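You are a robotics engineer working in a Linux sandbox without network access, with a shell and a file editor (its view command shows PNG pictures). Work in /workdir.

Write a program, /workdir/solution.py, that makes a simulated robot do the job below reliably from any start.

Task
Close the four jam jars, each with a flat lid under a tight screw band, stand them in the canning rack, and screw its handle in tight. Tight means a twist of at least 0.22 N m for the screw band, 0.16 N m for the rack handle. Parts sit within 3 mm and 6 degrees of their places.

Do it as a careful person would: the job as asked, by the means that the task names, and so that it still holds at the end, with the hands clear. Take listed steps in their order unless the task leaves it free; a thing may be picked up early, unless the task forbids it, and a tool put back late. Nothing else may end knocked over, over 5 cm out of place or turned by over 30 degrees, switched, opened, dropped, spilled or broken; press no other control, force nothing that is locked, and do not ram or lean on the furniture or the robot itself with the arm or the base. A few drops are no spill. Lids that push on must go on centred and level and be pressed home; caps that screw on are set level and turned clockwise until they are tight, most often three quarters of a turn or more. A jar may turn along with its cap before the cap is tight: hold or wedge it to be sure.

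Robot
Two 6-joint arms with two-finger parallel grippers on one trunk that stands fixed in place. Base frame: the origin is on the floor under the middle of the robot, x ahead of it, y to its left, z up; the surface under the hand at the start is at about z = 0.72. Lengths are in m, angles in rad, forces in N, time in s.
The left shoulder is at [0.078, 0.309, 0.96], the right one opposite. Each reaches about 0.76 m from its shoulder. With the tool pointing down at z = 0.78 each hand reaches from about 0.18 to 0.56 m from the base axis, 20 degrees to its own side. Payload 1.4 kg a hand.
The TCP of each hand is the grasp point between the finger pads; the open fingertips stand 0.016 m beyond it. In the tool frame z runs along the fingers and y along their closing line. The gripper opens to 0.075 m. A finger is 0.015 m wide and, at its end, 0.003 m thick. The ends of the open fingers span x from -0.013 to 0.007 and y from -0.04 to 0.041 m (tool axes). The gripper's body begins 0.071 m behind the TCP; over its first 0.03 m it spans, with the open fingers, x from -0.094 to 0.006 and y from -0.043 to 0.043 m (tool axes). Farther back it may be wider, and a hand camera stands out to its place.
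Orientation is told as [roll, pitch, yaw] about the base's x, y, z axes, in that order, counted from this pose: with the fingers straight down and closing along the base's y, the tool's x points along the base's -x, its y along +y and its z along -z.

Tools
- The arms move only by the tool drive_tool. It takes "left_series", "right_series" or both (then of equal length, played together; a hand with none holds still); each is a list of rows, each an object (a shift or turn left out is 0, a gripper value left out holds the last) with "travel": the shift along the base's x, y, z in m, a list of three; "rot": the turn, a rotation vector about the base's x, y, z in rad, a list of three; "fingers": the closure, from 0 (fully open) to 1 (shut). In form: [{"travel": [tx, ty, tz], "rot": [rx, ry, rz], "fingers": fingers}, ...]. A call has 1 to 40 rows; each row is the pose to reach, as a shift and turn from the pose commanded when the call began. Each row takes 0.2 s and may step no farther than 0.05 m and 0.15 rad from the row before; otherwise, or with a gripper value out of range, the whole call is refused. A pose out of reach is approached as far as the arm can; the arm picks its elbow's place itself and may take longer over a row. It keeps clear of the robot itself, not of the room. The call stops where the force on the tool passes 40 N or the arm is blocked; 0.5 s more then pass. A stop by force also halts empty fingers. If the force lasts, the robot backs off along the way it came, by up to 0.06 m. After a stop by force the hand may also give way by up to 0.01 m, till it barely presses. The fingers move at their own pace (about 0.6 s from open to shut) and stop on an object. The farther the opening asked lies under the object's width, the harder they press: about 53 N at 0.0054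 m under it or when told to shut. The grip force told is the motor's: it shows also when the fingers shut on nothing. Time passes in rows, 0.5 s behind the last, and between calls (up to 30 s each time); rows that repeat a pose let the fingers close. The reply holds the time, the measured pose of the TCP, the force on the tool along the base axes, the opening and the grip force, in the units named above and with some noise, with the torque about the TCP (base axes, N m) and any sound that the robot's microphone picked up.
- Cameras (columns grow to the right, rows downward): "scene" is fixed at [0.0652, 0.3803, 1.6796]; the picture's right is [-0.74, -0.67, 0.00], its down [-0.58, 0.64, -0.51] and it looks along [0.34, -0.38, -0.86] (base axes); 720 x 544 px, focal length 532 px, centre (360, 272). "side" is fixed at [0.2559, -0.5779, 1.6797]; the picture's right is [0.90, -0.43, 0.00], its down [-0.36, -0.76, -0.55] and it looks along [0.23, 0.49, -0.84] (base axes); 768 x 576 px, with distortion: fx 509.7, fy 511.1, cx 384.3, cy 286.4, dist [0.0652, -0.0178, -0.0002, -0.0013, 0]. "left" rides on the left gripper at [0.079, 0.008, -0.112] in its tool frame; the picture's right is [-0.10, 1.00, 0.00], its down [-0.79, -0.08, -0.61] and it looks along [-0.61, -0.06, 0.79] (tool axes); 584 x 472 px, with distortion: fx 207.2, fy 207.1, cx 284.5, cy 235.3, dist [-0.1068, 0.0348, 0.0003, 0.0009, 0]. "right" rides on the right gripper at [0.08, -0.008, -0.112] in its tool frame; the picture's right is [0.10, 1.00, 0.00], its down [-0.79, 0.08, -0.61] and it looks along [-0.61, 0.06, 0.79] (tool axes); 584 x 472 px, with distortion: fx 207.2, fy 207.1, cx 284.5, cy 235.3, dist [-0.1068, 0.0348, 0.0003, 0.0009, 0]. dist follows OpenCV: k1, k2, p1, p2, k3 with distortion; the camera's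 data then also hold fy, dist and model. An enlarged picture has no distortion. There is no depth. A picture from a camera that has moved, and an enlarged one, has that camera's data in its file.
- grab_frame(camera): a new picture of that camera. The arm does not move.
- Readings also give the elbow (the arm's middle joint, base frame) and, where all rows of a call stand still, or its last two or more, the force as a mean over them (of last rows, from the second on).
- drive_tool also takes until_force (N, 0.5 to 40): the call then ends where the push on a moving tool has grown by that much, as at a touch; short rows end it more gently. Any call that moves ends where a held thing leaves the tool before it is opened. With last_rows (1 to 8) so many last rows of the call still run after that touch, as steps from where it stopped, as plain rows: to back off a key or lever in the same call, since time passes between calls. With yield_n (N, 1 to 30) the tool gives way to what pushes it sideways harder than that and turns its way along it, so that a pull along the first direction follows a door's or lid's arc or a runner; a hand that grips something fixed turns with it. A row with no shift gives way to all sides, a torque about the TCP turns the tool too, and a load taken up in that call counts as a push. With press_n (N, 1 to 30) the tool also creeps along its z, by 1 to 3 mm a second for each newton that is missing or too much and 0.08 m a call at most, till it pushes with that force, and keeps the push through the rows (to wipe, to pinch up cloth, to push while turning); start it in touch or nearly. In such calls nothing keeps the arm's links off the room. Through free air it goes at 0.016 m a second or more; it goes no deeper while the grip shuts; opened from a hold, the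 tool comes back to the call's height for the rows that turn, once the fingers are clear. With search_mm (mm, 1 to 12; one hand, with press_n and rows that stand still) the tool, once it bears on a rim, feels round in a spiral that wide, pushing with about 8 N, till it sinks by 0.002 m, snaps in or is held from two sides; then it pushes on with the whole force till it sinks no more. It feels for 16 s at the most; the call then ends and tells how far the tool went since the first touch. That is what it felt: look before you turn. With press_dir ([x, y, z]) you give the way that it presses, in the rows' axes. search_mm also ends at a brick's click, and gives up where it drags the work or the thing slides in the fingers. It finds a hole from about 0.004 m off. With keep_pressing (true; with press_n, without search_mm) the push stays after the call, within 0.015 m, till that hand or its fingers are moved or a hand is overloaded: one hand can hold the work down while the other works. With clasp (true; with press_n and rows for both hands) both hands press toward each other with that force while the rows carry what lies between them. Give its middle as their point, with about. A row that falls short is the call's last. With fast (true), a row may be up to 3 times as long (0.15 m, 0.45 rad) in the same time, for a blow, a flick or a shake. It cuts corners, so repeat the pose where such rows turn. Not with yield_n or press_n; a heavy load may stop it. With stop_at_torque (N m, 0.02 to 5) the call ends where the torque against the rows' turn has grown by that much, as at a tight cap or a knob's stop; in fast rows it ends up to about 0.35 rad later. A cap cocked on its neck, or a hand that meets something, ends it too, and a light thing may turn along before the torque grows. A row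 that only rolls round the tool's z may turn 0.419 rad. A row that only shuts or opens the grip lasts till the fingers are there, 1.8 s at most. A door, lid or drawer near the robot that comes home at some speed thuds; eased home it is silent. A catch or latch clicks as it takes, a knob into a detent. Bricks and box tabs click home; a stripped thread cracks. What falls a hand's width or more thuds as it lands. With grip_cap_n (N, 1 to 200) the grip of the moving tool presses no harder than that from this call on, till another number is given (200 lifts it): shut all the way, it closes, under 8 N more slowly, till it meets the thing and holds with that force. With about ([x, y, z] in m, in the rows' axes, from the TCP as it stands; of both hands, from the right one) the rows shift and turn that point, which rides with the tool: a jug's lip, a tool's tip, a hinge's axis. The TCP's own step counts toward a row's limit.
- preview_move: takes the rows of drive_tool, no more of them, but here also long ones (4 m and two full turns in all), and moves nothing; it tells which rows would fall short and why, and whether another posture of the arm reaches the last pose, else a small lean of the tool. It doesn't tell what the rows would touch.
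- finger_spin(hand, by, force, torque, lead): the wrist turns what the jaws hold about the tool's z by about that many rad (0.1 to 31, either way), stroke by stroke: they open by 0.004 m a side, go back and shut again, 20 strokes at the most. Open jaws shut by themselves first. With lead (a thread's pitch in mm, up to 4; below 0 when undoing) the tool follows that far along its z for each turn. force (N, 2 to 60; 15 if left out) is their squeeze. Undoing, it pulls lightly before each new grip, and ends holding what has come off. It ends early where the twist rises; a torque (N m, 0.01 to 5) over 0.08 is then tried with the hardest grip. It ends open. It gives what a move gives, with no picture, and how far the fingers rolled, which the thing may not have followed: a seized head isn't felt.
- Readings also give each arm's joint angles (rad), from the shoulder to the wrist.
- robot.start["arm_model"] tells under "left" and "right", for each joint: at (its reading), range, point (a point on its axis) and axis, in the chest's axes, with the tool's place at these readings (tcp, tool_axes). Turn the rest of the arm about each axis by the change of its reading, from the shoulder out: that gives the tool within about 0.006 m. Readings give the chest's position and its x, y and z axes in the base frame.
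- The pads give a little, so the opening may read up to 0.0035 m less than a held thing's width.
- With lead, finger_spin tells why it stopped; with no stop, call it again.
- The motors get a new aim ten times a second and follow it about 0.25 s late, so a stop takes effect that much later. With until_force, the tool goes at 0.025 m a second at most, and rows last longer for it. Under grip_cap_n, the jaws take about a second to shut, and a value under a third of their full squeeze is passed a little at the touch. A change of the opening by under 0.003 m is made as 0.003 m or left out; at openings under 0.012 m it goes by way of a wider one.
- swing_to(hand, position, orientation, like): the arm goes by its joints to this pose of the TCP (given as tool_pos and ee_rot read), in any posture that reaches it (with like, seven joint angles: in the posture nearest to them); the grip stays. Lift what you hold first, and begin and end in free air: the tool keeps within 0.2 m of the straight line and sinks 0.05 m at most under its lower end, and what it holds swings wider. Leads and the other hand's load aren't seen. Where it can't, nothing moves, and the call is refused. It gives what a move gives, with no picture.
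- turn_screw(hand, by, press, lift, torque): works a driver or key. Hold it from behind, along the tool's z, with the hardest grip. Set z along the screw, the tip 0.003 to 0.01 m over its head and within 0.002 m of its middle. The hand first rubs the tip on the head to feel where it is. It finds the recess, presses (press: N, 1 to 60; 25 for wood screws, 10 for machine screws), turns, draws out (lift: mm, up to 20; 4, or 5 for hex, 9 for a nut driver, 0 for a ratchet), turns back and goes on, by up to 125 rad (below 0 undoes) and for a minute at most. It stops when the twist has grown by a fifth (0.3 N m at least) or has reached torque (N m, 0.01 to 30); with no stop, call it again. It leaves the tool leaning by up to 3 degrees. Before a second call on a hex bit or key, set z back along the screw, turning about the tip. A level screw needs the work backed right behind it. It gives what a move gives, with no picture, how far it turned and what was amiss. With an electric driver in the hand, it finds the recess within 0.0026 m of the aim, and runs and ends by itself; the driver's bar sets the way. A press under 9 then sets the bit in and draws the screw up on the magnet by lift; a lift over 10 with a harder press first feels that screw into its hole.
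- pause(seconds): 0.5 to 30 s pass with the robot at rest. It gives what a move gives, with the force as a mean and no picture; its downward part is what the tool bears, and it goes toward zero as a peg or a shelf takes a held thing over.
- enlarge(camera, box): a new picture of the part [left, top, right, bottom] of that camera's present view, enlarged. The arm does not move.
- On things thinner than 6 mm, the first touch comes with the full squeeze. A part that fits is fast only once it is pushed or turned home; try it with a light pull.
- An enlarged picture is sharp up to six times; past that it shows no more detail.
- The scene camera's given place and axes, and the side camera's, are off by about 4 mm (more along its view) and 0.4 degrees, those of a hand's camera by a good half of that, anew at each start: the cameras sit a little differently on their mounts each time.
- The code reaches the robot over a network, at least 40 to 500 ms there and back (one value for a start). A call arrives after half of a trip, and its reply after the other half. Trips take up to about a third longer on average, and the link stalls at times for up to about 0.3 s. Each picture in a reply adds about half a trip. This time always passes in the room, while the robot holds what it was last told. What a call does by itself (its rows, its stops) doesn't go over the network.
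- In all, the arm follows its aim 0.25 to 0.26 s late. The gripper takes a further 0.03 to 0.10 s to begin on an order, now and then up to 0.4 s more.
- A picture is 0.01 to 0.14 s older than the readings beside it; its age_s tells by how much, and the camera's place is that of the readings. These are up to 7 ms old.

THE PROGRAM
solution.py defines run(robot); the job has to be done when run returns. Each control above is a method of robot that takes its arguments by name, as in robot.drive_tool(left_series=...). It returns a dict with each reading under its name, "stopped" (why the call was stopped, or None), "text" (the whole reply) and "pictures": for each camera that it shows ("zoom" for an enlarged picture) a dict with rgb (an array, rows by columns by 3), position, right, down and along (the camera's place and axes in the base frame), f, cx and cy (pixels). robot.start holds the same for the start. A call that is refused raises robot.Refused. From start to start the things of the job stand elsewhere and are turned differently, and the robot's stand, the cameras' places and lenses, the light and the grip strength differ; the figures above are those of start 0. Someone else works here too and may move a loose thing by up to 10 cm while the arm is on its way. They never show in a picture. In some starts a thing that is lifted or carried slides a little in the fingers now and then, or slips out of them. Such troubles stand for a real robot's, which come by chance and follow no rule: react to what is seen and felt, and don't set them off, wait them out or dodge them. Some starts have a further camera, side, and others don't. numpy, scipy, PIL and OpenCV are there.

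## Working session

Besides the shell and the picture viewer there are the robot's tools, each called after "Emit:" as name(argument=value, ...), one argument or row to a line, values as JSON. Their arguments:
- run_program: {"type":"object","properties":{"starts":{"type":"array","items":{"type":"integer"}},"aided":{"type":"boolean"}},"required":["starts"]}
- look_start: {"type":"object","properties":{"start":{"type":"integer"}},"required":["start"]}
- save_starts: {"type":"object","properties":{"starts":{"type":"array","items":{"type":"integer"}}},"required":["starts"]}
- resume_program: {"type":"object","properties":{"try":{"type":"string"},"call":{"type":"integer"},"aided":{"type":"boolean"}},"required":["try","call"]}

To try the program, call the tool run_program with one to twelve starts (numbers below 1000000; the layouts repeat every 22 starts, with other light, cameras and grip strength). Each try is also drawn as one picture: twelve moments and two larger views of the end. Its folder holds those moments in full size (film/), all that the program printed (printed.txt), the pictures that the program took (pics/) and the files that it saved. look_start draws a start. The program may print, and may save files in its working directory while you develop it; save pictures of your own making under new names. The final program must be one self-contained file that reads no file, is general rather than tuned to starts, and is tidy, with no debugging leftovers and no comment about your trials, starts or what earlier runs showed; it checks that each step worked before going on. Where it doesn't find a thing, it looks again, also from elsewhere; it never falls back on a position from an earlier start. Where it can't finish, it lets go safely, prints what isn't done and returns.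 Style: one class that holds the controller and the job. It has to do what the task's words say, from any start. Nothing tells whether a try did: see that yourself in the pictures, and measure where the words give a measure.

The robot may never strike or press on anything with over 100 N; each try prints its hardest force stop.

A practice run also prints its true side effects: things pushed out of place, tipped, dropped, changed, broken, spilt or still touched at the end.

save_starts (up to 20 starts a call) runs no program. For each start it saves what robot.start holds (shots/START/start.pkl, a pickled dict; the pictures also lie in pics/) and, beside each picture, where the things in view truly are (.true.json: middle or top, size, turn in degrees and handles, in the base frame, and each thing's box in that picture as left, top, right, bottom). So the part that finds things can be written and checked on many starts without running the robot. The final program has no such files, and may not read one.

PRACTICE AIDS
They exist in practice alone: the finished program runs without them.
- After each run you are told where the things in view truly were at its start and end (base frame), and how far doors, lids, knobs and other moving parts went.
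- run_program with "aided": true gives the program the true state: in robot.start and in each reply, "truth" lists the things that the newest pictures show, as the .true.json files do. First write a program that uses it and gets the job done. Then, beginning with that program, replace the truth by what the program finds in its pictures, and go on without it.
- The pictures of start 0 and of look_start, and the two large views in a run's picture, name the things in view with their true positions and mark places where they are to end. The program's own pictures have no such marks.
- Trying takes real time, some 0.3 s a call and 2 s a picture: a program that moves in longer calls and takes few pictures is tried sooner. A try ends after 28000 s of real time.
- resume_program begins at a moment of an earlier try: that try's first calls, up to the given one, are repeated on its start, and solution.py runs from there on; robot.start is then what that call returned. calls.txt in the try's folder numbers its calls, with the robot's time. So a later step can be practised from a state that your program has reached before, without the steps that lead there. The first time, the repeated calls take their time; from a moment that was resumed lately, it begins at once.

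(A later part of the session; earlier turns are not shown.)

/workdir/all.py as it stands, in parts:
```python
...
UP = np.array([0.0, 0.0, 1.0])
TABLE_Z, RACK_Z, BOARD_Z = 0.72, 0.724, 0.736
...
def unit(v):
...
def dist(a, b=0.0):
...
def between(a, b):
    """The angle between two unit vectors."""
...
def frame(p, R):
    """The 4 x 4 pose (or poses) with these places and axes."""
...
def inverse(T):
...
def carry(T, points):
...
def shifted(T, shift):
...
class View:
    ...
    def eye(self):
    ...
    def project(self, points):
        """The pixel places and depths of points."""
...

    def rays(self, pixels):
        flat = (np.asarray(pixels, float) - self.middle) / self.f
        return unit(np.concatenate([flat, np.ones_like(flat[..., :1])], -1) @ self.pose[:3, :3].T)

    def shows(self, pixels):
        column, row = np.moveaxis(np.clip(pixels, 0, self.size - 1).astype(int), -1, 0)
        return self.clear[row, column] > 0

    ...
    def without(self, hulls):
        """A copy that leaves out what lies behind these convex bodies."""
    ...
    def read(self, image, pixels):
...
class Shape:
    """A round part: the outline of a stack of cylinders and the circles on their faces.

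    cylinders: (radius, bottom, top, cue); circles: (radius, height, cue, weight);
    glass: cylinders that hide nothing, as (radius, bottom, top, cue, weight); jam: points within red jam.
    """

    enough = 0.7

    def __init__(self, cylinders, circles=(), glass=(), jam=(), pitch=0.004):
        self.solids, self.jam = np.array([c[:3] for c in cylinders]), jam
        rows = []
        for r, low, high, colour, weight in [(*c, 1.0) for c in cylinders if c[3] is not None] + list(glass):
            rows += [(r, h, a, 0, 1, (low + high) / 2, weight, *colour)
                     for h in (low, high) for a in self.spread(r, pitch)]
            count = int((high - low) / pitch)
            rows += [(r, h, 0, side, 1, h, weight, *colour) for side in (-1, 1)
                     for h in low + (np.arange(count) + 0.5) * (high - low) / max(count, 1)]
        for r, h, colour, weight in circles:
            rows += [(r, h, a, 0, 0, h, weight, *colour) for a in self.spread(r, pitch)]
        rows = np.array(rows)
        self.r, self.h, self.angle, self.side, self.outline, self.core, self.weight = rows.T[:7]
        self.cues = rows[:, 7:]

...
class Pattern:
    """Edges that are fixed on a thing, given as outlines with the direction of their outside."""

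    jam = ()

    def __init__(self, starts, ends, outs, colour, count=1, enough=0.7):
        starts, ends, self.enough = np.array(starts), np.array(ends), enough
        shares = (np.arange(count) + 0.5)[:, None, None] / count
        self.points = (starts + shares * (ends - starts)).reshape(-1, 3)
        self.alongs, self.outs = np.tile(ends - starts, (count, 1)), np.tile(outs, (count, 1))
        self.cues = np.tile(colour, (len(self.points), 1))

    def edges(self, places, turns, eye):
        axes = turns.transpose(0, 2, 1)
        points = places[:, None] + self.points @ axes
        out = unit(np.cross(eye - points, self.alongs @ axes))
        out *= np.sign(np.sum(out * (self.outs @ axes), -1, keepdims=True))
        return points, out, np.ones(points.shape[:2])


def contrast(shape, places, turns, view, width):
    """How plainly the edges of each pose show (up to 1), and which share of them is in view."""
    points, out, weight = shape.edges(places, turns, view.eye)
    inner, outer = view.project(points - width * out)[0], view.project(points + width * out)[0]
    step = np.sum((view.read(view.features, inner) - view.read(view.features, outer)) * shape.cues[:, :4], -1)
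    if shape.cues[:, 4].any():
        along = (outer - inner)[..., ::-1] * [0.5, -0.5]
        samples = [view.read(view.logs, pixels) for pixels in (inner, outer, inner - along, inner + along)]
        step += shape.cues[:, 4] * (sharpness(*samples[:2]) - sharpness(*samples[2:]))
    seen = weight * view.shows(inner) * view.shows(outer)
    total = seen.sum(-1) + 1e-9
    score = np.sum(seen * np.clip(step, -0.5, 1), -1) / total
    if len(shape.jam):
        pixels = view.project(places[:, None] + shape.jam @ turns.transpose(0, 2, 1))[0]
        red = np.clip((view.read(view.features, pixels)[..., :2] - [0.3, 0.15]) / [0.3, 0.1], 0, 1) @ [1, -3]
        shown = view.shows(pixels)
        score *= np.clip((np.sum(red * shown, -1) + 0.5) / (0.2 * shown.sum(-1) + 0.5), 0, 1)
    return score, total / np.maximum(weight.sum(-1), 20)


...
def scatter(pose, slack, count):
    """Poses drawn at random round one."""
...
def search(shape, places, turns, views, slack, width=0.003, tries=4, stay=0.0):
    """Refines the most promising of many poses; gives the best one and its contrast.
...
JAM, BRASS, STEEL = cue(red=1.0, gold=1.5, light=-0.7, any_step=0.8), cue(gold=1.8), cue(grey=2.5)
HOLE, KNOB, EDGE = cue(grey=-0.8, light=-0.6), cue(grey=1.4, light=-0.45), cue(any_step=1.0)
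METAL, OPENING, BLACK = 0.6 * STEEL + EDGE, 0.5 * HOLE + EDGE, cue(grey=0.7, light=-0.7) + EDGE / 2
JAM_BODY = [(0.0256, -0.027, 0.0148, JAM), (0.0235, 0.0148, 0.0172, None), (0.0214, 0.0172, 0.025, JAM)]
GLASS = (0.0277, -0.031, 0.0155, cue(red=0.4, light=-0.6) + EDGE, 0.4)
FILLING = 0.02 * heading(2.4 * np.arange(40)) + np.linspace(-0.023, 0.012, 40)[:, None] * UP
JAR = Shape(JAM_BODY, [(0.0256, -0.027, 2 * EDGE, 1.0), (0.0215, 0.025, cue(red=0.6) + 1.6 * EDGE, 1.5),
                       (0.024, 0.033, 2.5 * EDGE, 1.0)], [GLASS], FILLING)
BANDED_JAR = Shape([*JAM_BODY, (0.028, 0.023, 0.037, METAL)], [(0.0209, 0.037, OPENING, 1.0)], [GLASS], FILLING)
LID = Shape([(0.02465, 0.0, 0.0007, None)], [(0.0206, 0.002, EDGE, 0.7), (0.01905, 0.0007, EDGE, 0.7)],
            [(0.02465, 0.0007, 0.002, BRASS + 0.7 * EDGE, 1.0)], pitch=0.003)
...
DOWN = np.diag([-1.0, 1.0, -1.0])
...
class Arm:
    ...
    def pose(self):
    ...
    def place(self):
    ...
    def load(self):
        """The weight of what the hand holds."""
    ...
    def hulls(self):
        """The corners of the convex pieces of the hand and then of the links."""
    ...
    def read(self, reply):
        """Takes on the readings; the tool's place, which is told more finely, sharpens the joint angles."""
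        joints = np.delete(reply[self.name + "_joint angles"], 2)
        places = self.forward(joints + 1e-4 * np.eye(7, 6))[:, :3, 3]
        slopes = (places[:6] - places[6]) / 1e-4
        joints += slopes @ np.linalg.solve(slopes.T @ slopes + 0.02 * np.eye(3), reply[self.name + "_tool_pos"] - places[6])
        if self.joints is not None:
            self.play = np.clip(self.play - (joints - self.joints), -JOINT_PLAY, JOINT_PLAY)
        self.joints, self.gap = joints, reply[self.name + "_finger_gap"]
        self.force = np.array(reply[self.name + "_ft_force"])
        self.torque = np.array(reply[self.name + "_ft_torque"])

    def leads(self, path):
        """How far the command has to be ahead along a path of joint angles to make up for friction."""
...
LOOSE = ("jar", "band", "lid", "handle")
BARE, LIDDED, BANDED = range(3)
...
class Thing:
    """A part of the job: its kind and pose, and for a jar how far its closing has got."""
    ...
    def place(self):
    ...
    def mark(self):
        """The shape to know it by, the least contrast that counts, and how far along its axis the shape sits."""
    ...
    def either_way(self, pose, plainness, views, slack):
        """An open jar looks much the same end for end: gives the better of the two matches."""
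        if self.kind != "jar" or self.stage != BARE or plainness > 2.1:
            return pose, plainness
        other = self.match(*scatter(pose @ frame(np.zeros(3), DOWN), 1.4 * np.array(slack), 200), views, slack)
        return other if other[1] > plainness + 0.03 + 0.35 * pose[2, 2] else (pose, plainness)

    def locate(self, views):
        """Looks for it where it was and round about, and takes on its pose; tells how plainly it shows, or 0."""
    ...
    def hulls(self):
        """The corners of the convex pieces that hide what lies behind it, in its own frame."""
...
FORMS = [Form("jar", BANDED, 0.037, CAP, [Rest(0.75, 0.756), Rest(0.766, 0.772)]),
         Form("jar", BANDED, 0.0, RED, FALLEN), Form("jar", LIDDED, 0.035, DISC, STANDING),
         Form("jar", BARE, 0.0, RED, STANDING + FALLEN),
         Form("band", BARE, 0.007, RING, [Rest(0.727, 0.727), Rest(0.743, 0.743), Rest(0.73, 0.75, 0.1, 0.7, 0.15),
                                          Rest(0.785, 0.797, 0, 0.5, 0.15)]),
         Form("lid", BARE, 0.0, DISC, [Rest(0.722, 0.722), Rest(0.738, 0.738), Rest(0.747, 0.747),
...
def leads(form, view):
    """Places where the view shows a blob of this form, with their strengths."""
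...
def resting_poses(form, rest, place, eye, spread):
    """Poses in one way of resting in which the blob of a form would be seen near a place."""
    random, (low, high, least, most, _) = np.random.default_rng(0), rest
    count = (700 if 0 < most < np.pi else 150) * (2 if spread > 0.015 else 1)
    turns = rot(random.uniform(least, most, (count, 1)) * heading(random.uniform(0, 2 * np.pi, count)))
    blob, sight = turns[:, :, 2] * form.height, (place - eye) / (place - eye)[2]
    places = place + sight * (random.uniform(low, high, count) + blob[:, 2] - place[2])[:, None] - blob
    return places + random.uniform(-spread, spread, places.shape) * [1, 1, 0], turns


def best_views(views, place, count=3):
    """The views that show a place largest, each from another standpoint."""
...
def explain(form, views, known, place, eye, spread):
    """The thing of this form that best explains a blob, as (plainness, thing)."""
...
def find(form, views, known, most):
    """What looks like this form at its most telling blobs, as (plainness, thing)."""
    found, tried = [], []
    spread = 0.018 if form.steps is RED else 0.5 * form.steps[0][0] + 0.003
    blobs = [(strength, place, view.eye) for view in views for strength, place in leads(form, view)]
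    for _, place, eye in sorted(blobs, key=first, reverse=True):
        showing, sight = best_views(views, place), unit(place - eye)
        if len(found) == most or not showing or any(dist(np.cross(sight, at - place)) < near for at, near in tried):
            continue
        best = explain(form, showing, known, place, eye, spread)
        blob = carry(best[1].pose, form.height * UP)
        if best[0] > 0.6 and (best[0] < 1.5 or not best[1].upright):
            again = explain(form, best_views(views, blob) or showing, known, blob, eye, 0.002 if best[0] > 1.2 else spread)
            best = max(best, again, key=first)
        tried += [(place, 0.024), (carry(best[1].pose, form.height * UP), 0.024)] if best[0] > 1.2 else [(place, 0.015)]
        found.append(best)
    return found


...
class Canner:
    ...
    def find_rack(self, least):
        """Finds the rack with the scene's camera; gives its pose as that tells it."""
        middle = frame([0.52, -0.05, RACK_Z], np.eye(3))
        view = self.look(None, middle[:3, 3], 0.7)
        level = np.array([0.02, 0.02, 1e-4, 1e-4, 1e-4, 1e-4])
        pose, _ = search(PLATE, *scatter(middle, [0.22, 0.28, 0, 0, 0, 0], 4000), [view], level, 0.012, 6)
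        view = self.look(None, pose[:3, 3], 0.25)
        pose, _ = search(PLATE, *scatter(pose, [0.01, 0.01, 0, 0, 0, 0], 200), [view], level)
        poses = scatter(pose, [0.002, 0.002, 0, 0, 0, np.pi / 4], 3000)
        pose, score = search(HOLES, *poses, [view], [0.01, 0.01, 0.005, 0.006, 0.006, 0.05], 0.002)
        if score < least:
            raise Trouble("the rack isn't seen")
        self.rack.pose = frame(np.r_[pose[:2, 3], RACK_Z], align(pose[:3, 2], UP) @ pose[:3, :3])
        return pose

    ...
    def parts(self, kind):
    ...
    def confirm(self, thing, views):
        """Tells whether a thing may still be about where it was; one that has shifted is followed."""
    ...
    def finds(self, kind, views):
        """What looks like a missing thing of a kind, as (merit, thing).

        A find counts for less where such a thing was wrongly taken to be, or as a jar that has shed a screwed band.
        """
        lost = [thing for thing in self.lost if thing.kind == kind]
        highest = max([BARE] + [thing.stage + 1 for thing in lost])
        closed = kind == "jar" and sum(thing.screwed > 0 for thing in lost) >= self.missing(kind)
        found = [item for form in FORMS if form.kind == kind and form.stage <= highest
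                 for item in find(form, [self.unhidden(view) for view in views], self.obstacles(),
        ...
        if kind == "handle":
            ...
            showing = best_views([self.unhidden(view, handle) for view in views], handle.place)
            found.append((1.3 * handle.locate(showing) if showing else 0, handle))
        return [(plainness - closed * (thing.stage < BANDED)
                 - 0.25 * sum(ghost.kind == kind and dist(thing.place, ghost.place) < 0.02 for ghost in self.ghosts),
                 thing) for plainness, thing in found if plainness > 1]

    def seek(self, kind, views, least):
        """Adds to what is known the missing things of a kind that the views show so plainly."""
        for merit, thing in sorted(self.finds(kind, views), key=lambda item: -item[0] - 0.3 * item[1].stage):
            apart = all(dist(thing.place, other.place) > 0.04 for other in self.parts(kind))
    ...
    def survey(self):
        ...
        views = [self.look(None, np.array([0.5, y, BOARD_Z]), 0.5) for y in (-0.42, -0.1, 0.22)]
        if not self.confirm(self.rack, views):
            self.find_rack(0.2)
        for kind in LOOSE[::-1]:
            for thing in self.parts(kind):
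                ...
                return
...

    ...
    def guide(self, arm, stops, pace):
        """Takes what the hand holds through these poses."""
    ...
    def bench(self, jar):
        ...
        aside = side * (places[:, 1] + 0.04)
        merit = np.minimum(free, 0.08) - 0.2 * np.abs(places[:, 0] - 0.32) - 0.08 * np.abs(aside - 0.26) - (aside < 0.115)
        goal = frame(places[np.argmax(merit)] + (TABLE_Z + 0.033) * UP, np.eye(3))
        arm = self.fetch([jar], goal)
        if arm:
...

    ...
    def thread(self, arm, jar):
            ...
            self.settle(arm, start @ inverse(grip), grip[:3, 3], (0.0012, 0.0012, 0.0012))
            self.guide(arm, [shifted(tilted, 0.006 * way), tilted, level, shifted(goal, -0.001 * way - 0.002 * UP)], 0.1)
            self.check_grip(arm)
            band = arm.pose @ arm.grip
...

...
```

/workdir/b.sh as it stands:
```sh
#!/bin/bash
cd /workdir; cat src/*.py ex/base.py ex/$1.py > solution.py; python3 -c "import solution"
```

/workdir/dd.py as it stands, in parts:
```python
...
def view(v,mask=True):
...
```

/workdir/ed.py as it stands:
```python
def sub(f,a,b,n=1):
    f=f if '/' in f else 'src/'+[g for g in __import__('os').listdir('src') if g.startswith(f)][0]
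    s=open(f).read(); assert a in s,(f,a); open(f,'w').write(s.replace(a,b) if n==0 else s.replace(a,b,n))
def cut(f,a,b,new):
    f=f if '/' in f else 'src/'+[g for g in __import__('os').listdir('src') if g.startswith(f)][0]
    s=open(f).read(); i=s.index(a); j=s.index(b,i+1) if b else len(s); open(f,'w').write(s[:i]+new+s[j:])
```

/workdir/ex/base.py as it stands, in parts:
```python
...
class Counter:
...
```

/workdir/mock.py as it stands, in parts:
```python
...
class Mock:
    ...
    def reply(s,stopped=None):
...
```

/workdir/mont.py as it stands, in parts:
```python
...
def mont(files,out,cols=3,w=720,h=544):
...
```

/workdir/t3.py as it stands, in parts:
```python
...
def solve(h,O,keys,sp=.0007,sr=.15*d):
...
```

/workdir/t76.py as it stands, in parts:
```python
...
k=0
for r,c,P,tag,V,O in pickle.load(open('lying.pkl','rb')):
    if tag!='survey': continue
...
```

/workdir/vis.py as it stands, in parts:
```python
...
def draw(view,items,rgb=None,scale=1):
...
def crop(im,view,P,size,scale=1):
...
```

```bash
cd /workdir && export OMP_NUM_THREADS=1 && cat > t75.py <<'E'
from sh import *
import sys
SH={'old':BANDED_JAR}
SH['nofill']=Shape([*JAM_BODY,(0.028,0.023,0.037,METAL)],[(0.0209,0.037,OPENING,1.0)],[GLASS])
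SH['b2']=Shape([*JAM_BODY,(0.028,0.023,0.037,METAL+EDGE/2)],[(0.028,0.023,STEEL/2+2*EDGE,1.0),(0.0209,0.037,OPENING+EDGE,2.0)],[GLASS])
SH['b3']=Shape([*JAM_BODY,(0.028,0.023,0.037,METAL+EDGE/2)],[(0.028,0.023,STEEL+2*EDGE,2.0),(0.0209,0.037,OPENING+EDGE,2.0)],[GLASS])
for r,c,P,tag,V,O in pickle.load(open('lying.pkl','rb')):
    V=[view(v).without(carry(Q,h) for k,s,Q in O if k in LOOSE and dist(Q[:3,3],P[:3,3])>.03 for h in Thing(k,Q,s).hulls()) for v in V]; V=best_views(V,P[:3,3]); s=''
    if not V: continue
    for k,sh in SH.items():
        sl=np.array([.007,.007,.0005,1e-4,1e-4,.1]); a,b=(search(sh,*scatter(Q,sl*1.3,200),V,sl)[1]/.32 for Q in (P,P@frame(np.zeros(3),DOWN))); s+=' | %s %.2f/%.2f'%(k,a,b)
    print(r[5:].replace('_start','/'),c,tag[:3],len(V),'%3.0f'%np.degrees(between(unit(V[0].eye-P[:3,3]),P[:3,2])),s)
E
python3 t75.py
```

```text
029/114 314 sur 3  79  | old 1.74/0.79 | nofill 1.74/0.79 | b2 1.95/0.70 | b3 2.05/0.72
029/114 329 sig 2  94  | old 1.69/0.88 | nofill 1.69/0.88 | b2 1.59/0.68 | b3 1.38/0.69
029/114 333 sig 2  91  | old 1.79/0.85 | nofill 1.79/0.85 | b2 1.71/0.89 | b3 1.57/0.90
029/114 376 sur 2  71  | old 1.43/0.62 | nofill 1.43/0.73 | b2 1.86/0.57 | b3 1.99/0.35
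029/114 672 sur 2  70  | old 1.95/0.86 | nofill 1.95/0.86 | b2 1.86/0.68 | b3 1.75/0.55
029/114 674 sig 1  52  | old 1.50/0.61 | nofill 1.50/1.30 | b2 2.17/1.17 | b3 1.98/1.05
029/114 687 sig 2  56  | old 1.91/0.57 | nofill 1.91/1.36 | b2 2.21/1.24 | b3 2.23/1.10
029/114 727 sur 2  89  | old 1.89/1.09 | nofill 1.89/1.09 | b2 1.99/1.00 | b3 1.87/0.86
029/114 729 sig 1  80  | old 1.80/1.07 | nofill 1.80/1.07 | b2 1.94/1.05 | b3 2.04/1.14
029/114 1253 sur 3  84  | old 1.78/1.18 | nofill 1.78/1.18 | b2 1.67/1.06 | b3 1.44/0.89
029/114 1257 sig 2  64  | old 1.73/1.01 | nofill 1.73/1.43 | b2 2.08/1.18 | b3 2.16/1.12
029/114 1291 sur 3  84  | old 1.67/0.95 | nofill 1.67/0.95 | b2 1.95/0.83 | b3 2.06/0.83
029/127 865 sur 3  76  | old 1.73/0.73 | nofill 1.73/0.73 | b2 1.77/0.79 | b3 1.66/0.72
029/127 918 sig 1  64  | old 1.83/1.34 | nofill 1.83/1.32 | b2 2.07/1.09 | b3 2.06/0.93
029/127 929 sig 1  60  | old 1.92/0.71 | nofill 1.92/0.71 | b2 2.17/0.86 | b3 1.84/1.02
029/127 934 sig 2  31  | old 0.00/0.00 | nofill 1.35/1.26 | b2 1.86/1.09 | b3 1.97/1.48
029/127 947 sur 3  99  | old 1.83/0.79 | nofill 1.83/0.79 | b2 1.74/0.70 | b3 1.59/0.69
029/127 985 sur 3 102  | old 1.74/0.74 | nofill 1.74/0.74 | b2 1.65/0.66 | b3 1.48/0.63
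029/129 584 sur 3  73  | old 1.71/0.59 | nofill 1.71/0.59 | b2 1.70/0.61 | b3 1.71/0.71
029/129 655 sig 1  92  | old 1.90/0.99 | nofill 1.90/0.99 | b2 1.77/0.98 | b3 1.67/1.10
032/137 594 sur 2 108  | old 1.05/0.85 | nofill 1.05/0.85 | b2 1.08/0.56 | b3 0.90/0.48
032/137 596 sig 1  93  | old 1.85/1.05 | nofill 1.85/1.05 | b2 1.61/0.93 | b3 1.39/0.97
032/137 633 sur 3  71  | old 1.74/0.94 | nofill 1.74/0.94 | b2 1.84/0.84 | b3 1.90/0.92
032/137 635 sig 1  91  | old 1.23/0.77 | nofill 1.23/0.77 | b2 1.36/0.62 | b3 1.24/0.66
032/137 673 sur 3  71  | old 1.54/0.92 | nofill 1.54/1.06 | b2 1.97/0.66 | b3 2.09/0.81
032/137 677 sig 2  32  | old 0.00/0.00 | nofill 1.27/0.94 | b2 1.92/1.18 | b3 1.98/1.13
032/145 603 sur 1 150  | old 1.61/1.06 | nofill 1.61/1.06 | b2 1.77/1.09 | b3 1.94/1.09
032/145 605 sig 1  63  | old 1.88/0.70 | nofill 1.88/1.46 | b2 2.15/1.24 | b3 2.19/1.12
032/145 615 sig 1  61  | old 1.97/0.97 | nofill 1.97/0.97 | b2 2.28/0.94 | b3 2.45/1.23
032/145 618 sig 1  84  | old 1.54/0.84 | nofill 1.54/0.84 | b2 1.48/0.92 | b3 1.37/1.00
```

```bash
cd /workdir && export OMP_NUM_THREADS=1 && python3 - <<'E'
from ed import *
sub('c_shapes','''BANDED_JAR = Shape([*JAM_BODY, (0.028, 0.023, 0.037, METAL)], [(0.0209, 0.037, OPENING, 1.0)], [GLASS], FILLING)
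''','''BANDED_JAR = Shape([*JAM_BODY, (0.028, 0.023, 0.037, METAL + EDGE / 2)],
                   [(0.028, 0.023, STEEL / 2 + 2 * EDGE, 1.0), (0.0209, 0.037, OPENING + EDGE, 2.0)], [GLASS])
''')
sub('e_world','''        """An open jar looks much the same end for end: gives the better of the two matches."""
        if self.kind != "jar" or self.stage != BARE or plainness > 2.1:''','''        """A jar's glass looks much the same end for end: gives the better of the two matches."""
        if self.mark()[0] not in (JAR, BANDED_JAR) or plainness > 2.1:''')
sub('h_see','''            found.append((1.3 * handle.locate(showing) if showing else 0, handle))
        return [(plainness - closed * (thing.stage < BANDED)
                 - 0.25 * sum(ghost.kind == kind and dist(thing.place, ghost.place) < 0.02 for ghost in self.ghosts),
                 thing) for plainness, thing in found if plainness > 1]
''','''            found.append((1.3 * handle.locate(showing) if showing else 0, handle))
        if closed:
            found = [(plainness + (0.15 if thing.stage == BANDED else -0.55), thing) for plainness, thing in found
                     if thing.stage == BANDED or thing.upright]
        ghosts = [ghost.place for ghost in self.ghosts if ghost.kind == kind]
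        return [(plainness - 0.25 * sum(dist(thing.place, ghost) < 0.02 for ghost in ghosts), thing)
                for plainness, thing in found if plainness > 1]
''')
E
python3 t76.py 0 > m1.txt 2>&1 & python3 t76.py 1 > m2.txt 2>&1; wait; sort m1.txt m2.txt
```

```text
029/114 1253 [0.3  0.26 0.75] nv3 true 1.67  || v5 1.63 OK | 0.64 d434,a146 || v9 1.58 OK | 0.64 d434,a146 40s
029/114 1291 [0.3  0.26 0.75] nv3 true 1.95  || v5 0.95 d482,a49 | 0.94 d21,a4 || v13 1.85 OK | 1.85 OK 57s
029/114 272 [0.27 0.21 0.75] nv0 true 0.00  || v5 0.77 d448,a153 | 0.52 d433,a173 9s
029/114 314 [0.27 0.21 0.75] nv3 true 1.95  || v5 1.58 OK | 0.75 d448,a154 || v15 1.84 OK | 0.69 d415,a169 39s
029/114 376 [0.26 0.21 0.75] nv2 true 1.86  || v5 0.90 d46,a177 | 0.69 d407,a168 || v15 0.90 d46,a177 | 0.35 d58,a74 43s
029/114 672 [0.23 0.19 0.75] nv2 true 1.86  || v5 1.79 OK | 0.73 d441,a149 || v11 1.79 OK | 0.34 d441,a25 33s
029/114 727 [0.4  0.28 0.76] nv2 true 1.99  || v5 1.25 d21,a4 | 0.88 d489,a72 || v15 1.25 d21,a4 | 0.79 d124,a94 43s
029/127 865 [0.3  0.19 0.75] nv3 true 1.77  || v5 1.66 OK | 0.08 d326,a38 13s
029/127 947 [0.33 0.01 0.75] nv3 true 1.74  || v5 1.64 OK | -0.27 d213,a120 13s
029/127 985 [0.33 0.01 0.75] nv3 true 1.65  || v5 1.56 OK | -0.25 d211,a119 || v13 1.55 OK | -0.25 d211,a119 31s
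029/129 584 [ 0.35 -0.32  0.75] nv3 true 1.70  || v5 1.60 OK | 0.47 d246,a147 17s
032/137 594 [0.22 0.09 0.75] nv2 true 1.08  || v5 0.89 OK | 0.50 d808,a70 || v13 0.89 OK | 0.34 d808,a66 30s
032/137 633 [0.37 0.12 0.75] nv3 true 1.84  || v5 1.58 OK | 0.37 d789,a123 || v13 1.74 OK | 0.37 d789,a123 28s
032/137 673 [0.37 0.12 0.75] nv3 true 1.97  || v5 1.63 OK | 0.43 d139,a151 || v15 1.87 OK | 0.47 d795,a172 25s
032/145 603 [0.28 0.21 0.75] nv1 true 1.77  || v5 1.66 OK | 0.37 d273,a30 7s
```

```bash
cd /workdir && export OMP_NUM_THREADS=1 && python3 - <<'E'
from ed import *
sub('b_see','''    glass: cylinders that hide nothing, as (radius, bottom, top, cue, weight); jam: points within red jam.
''','''    glass: cylinders that hide nothing, as (radius, bottom, top, cue, weight);
    jam: how much of its contrast is lost where it shows no red jam.
''')
sub('b_see','glass=(), jam=(), pitch','glass=(), jam=0.0, pitch')
sub('b_see','''    jam = ()
''','''    jam = 0.0
''')
sub('b_see','''    if len(shape.jam):
        pixels = view.project(places[:, None] + shape.jam @ turns.transpose(0, 2, 1))[0]''','''    if shape.jam:
        pixels = view.project(places[:, None] + FILLING @ turns.transpose(0, 2, 1))[0]''')
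sub('b_see','(0.2 * shown.sum(-1) + 0.5), 0, 1)','(0.2 * shown.sum(-1) + 0.5), 1 - shape.jam, 1)')
sub('c_shapes','[GLASS], FILLING)','[GLASS], jam=1.0)')
sub('c_shapes','OPENING + EDGE, 2.0)], [GLASS])','OPENING + EDGE, 2.0)], [GLASS], jam=0.3)')
E
cat > t77.py <<'E'
from sh import *
ims=[]
for r,c,P,tag,V,O in pickle.load(open('lying.pkl','rb')):
    if tag!='survey' or c not in (376,727,594): continue
    known=[Thing(k_,Q,s) for k_,s,Q in O if dist(Q[:3,3],P[:3,3])>.03 or k_ not in LOOSE]
    V=[view(v).without(carry(t.pose,h) for t in known if t.kind in LOOSE for h in t.hulls()) for v in V]
    print(c,P[:3,3],P[:3,2],[(i,'%.2f'%s,(1e3*(p-P[:3,3])).round(0)) for i,v in enumerate(V) for s,p in leads(FORMS[1],v) if dist(p,P[:3,3])<.07])
    F=max(find(FORMS[1],V,known,4),key=first)
    for w in best_views(V,P[:3,3])[:2]:
        rgb=(np.exp(w.logs)-10)*(.45+.55*w.clear[...,None]); ims.append(cv2.resize(crop(draw(w,[(BANDED_JAR,F[1].pose)],rgb),w,P[:3,3],.2),(300,300)))
mont(ims,'v/a.png',6,300,300)
E
python3 t77.py
```

```text
376 [0.263 0.206 0.748] [-0.4336  0.9005  0.0334] [(3, '0.33', array([-18.,  57.,   4.])), (3, '0.42', array([ 15., -27.,   4.])), (4, '0.40', array([-18.,  66.,   4.]))]
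727 [0.395 0.278 0.764] [-0.0333  0.9994 -0.    ] [(3, '0.58', array([ 12., -15., -12.])), (4, '0.59', array([ -6.,  -3., -12.]))]
594 [0.215 0.092 0.748] [-0.8423 -0.5391  0.    ] [(1, '0.35', array([-9.,  6.,  4.])), (2, '0.40', array([-6.,  9.,  4.])), (3, '0.68', array([-9.,  6.,  4.]))]
```

View /workdir/v/a.png

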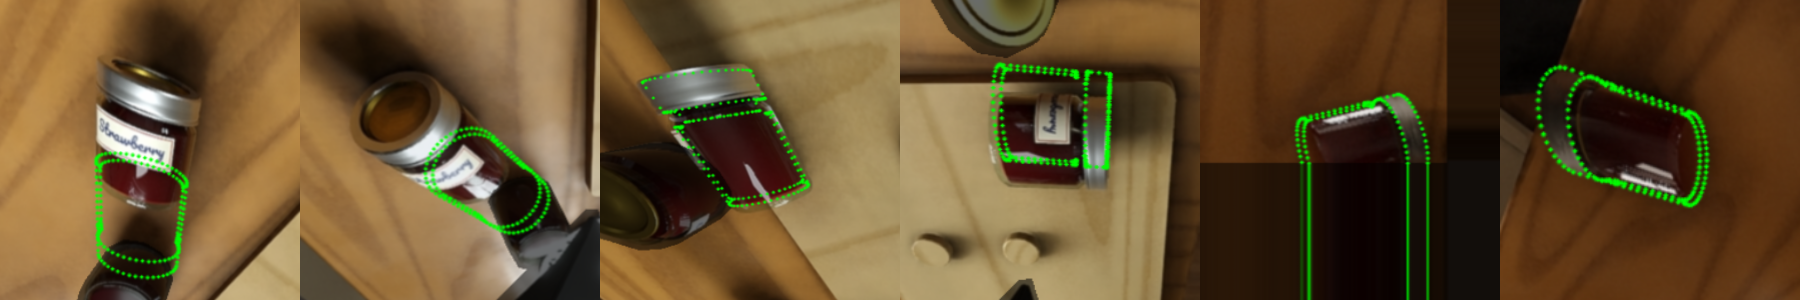

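```bash
cd /workdir && export OMP_NUM_THREADS=1 && (python3 t57.py 0 > m1.txt 2>&1 & python3 t57.py 1 > m2.txt 2>&1; wait; cat m1.txt m2.txt | cut -c1-160 > m_before.txt); python3 - <<'E'
from ed import *
sub('e_z','''    count = (700 if 0 < most < np.pi else 150) * (2 if spread > 0.015 else 1)
''','''    count = (700 if 0 < most < np.pi else 150) * (3 if spread > 0.015 else 1)
''')
sub('e_z','''    blob, sight = turns[:, :, 2] * form.height, (place - eye) / (place - eye)[2]
''','''    labelled = spread > 0.015 and 0 < most < np.pi
    blob = turns[:, :, 2] * (form.height - labelled * random.uniform(0, 0.018, (count, 1)))
    sight = (place - eye) / (place - eye)[2]
''')
sub('e_z','''    """Poses in one way of resting in which the blob of a form would be seen near a place."""''','''    """Poses in one way of resting in which the blob of a form would be seen near a place.

    A lying jar's label may leave only the jam at its bottom in view.
    """''')
E
(python3 t57.py 0 > m1.txt 2>&1 & python3 t57.py 1 > m2.txt 2>&1; wait; cat m1.txt m2.txt | cut -c1-160 > m_after.txt); cat m_before.txt; echo; cat m_after.txt
```

```text
t66 9s  | 2.1 | 2.0 | 2.0 | 2.0
t69 12s  | 2.3 | 2.3 | 2.2 | 2.0
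t72 9s  | 2.0 | 2.0 | 2.0 | 2.0
100 15s  | 2.1 | 2.1 | 2.1 | 1.1 t56
102 26s  | 2.2 | 2.0 t90 | 2.0 | 1.9 | 1.6 t90 (5,176)
t88 11s  | 2.1 | 2.1 | 2.0 | 2.0
t90 12s  | 2.1 | 2.0 | 2.0 | 1.3 t88
t93 21s  | 2.1 | 2.1 | 1.9 | 1.9 t90
t96 18s  | 2.0 | 1.9 | 1.8 | 1.7 t21 | X0.9
t67 13s  | 2.2 | 2.1 | 1.9 | 1.9
t71 19s  | 2.1 | 2.0 | 2.0 | 1.9 t90 | X0.6
t74 13s  | 2.1 | 1.9 | 1.9 | 1.7 t21
101 17s  | 2.2 | 2.1 (6,0) | 2.1 | 1.5 t90
105 24s  | 2.1 | 2.1 | 1.3 t90 | 1.2 t90
t89 18s  | 2.1 | 2.0 | 1.7 | 1.6
t92 24s  | 2.0 | 1.8 | 1.5 t90 | 1.4 t90
t95 16s  | 2.1 | 2.0 | 2.0 | 1.8
t97 9s  | 2.2 | 2.0 | 2.0 | 1.9 | X0.7

t66 14s  | 2.1 | 2.0 | 2.0 | 2.0
t69 16s  | 2.3 | 2.3 | 2.2 | 2.0
t72 13s  | 2.0 | 2.0 | 2.0 | 2.0
100 21s  | 2.1 | 2.1 | 2.1 | 1.1 t56
102 37s  | 2.2 | 2.0 t90 | 2.0 t90 | 2.0 | 1.9
t88 16s  | 2.1 | 2.1 | 2.0 | 2.0
t90 16s  | 2.1 | 2.0 | 2.0 | 1.3 t88
t93 28s  | 2.1 | 2.1 | 1.9 | 1.9 t90
t96 25s  | 2.0 | 2.0 | 1.9 | 1.8 | 1.7 t21 | X1.0
t67 18s  | 2.2 | 2.1 | 1.9 | 1.9
t71 23s  | 2.1 | 2.0 | 2.0 | 1.9 t90
t74 20s  | 2.1 | 1.9 | 1.9 | 1.6 t21 (5,1) | X0.6
101 25s  | 2.2 | 2.1 (6,0) | 2.1 | 1.5 t90
105 31s  | 2.1 | 2.1 | 1.3 t90 | 1.3 t90
t89 25s  | 2.1 | 2.0 | 1.7 | 1.6
t92 31s  | 2.0 | 1.8 | 1.5 t90 | 1.4 t90
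t95 23s  | 2.1 | 2.0 | 2.0 | 1.8
t97 11s  | 2.2 | 2.0 | 2.0 | 1.9
```

```bash
cd /workdir && export OMP_NUM_THREADS=1 && python3 - <<'E'
from ed import *
sub('h_see','''        if not self.confirm(self.rack, views):
            self.find_rack(0.2)
''','''        before = self.rack.pose
        riders = [*filter(self.racked, self.parts("jar")), *filter(self.mounted, self.parts("handle"))]
        if not self.confirm(self.rack, views):
            self.find_rack(0.2)
        for rider in riders:
            rider.pose = self.rack.pose @ inverse(before) @ rider.pose
''')
sub('g_cal','''        poses = scatter(pose, [0.002, 0.002, 0, 0, 0, np.pi / 4], 3000)
''','''        poses = scatter(frame(pose[:3, 3], self.rack.pose[:3, :3]), [0.002, 0.002, 0, 0, 0, np.pi / 4], 3000)
''')
E
cat > lint.py <<'E'
import re,glob,ast,collections
s=''.join(open(f).read() for f in sorted(glob.glob('src/*.py')))
for f in sorted(glob.glob('src/*.py')):
    for i,l in enumerate(open(f),1):
        if len(l.rstrip('\n'))>120: print(f,i,len(l),l.strip()[:60])
t=ast.parse(s); names=set()
for n in ast.walk(t):
    if isinstance(n,(ast.FunctionDef,ast.ClassDef)): names.add(n.name)
    if isinstance(n,ast.Name) and isinstance(n.ctx,ast.Store): names.add(n.id)
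    if isinstance(n,ast.Attribute) and isinstance(n.ctx,ast.Store): names.add(n.attr)
    if isinstance(n,ast.alias): names.add(n.asname or n.name)
    if isinstance(n,ast.arg): names.add(n.arg)
c=collections.Counter(re.findall(r'\w+',s)); print('once:',[n for n in names if c[n]<2]); print(len(s.splitlines()),'lines')
E
python3 lint.py; python3 -m pyflakes --version 2>&1 | head -1
```

```text
src/d_arm.py 188 125 joints += slopes @ np.linalg.solve(slopes.T @ slopes + 0.02 
src/e_z_find.py 111 124 again = explain(form, best_views(views, blob) or showing, kn
src/j_job.py 23 123 merit = np.minimum(free, 0.08) - 0.2 * np.abs(places[:, 0] -
src/j_job.py 77 122 self.guide(arm, [shifted(tilted, 0.006 * way), tilted, level
once: ['rays']
1993 lines
python3.13: No module named pyflakes
```

```bash
cd /workdir && export OMP_NUM_THREADS=1 && python3 - <<'E'
from ed import *
cut('b_see','    def rays(','    def shows(','')
sub('d_arm','''        joints += slopes @ np.linalg.solve(slopes.T @ slopes + 0.02 * np.eye(3), reply[self.name + "_tool_pos"] - places[6])
''','''        miss = reply[self.name + "_tool_pos"] - places[6]
        joints += slopes @ np.linalg.solve(slopes.T @ slopes + 0.02 * np.eye(3), miss)
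''')
sub('e_z','''            again = explain(form, best_views(views, blob) or showing, known, blob, eye, 0.002 if best[0] > 1.2 else spread)
''','''            showing = best_views(views, blob) or showing
            again = explain(form, showing, known, blob, eye, 0.002 if best[0] > 1.2 else spread)
''')
sub('j_job','''        merit = np.minimum(free, 0.08) - 0.2 * np.abs(places[:, 0] - 0.32) - 0.08 * np.abs(aside - 0.26) - (aside < 0.115)
        goal = frame(places[np.argmax(merit)] + (TABLE_Z + 0.033) * UP, np.eye(3))
''','''        merit = np.minimum(free, 0.08) - 0.2 * np.abs(places[:, 0] - 0.32) - 0.08 * np.abs(aside - 0.26)
        goal = frame(places[np.argmax(merit - (aside < 0.115))] + (TABLE_Z + 0.033) * UP, np.eye(3))
''')
sub('j_job','''            self.guide(arm, [shifted(tilted, 0.006 * way), tilted, level, shifted(goal, -0.001 * way - 0.002 * UP)], 0.1)
''','''            home = shifted(goal, -0.001 * way - 0.002 * UP)
            self.guide(arm, [shifted(tilted, 0.006 * way), tilted, level, home], 0.1)
''')
E
python3 lint.py; ./b.sh go && python3 mock.py 4 17
```

```text
once: []
1992 lines
left gauge [(-70, 32, 0.31), (-148, 34, 0.31)] stroke 180 == mock 4 [] calls 461 clock 1290 cpu 16
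right gauge [(108, 32, 0.32), (178, 33, 0.35)] stroke 105 == mock 17 [] calls 447 clock 1258 cpu 15
```

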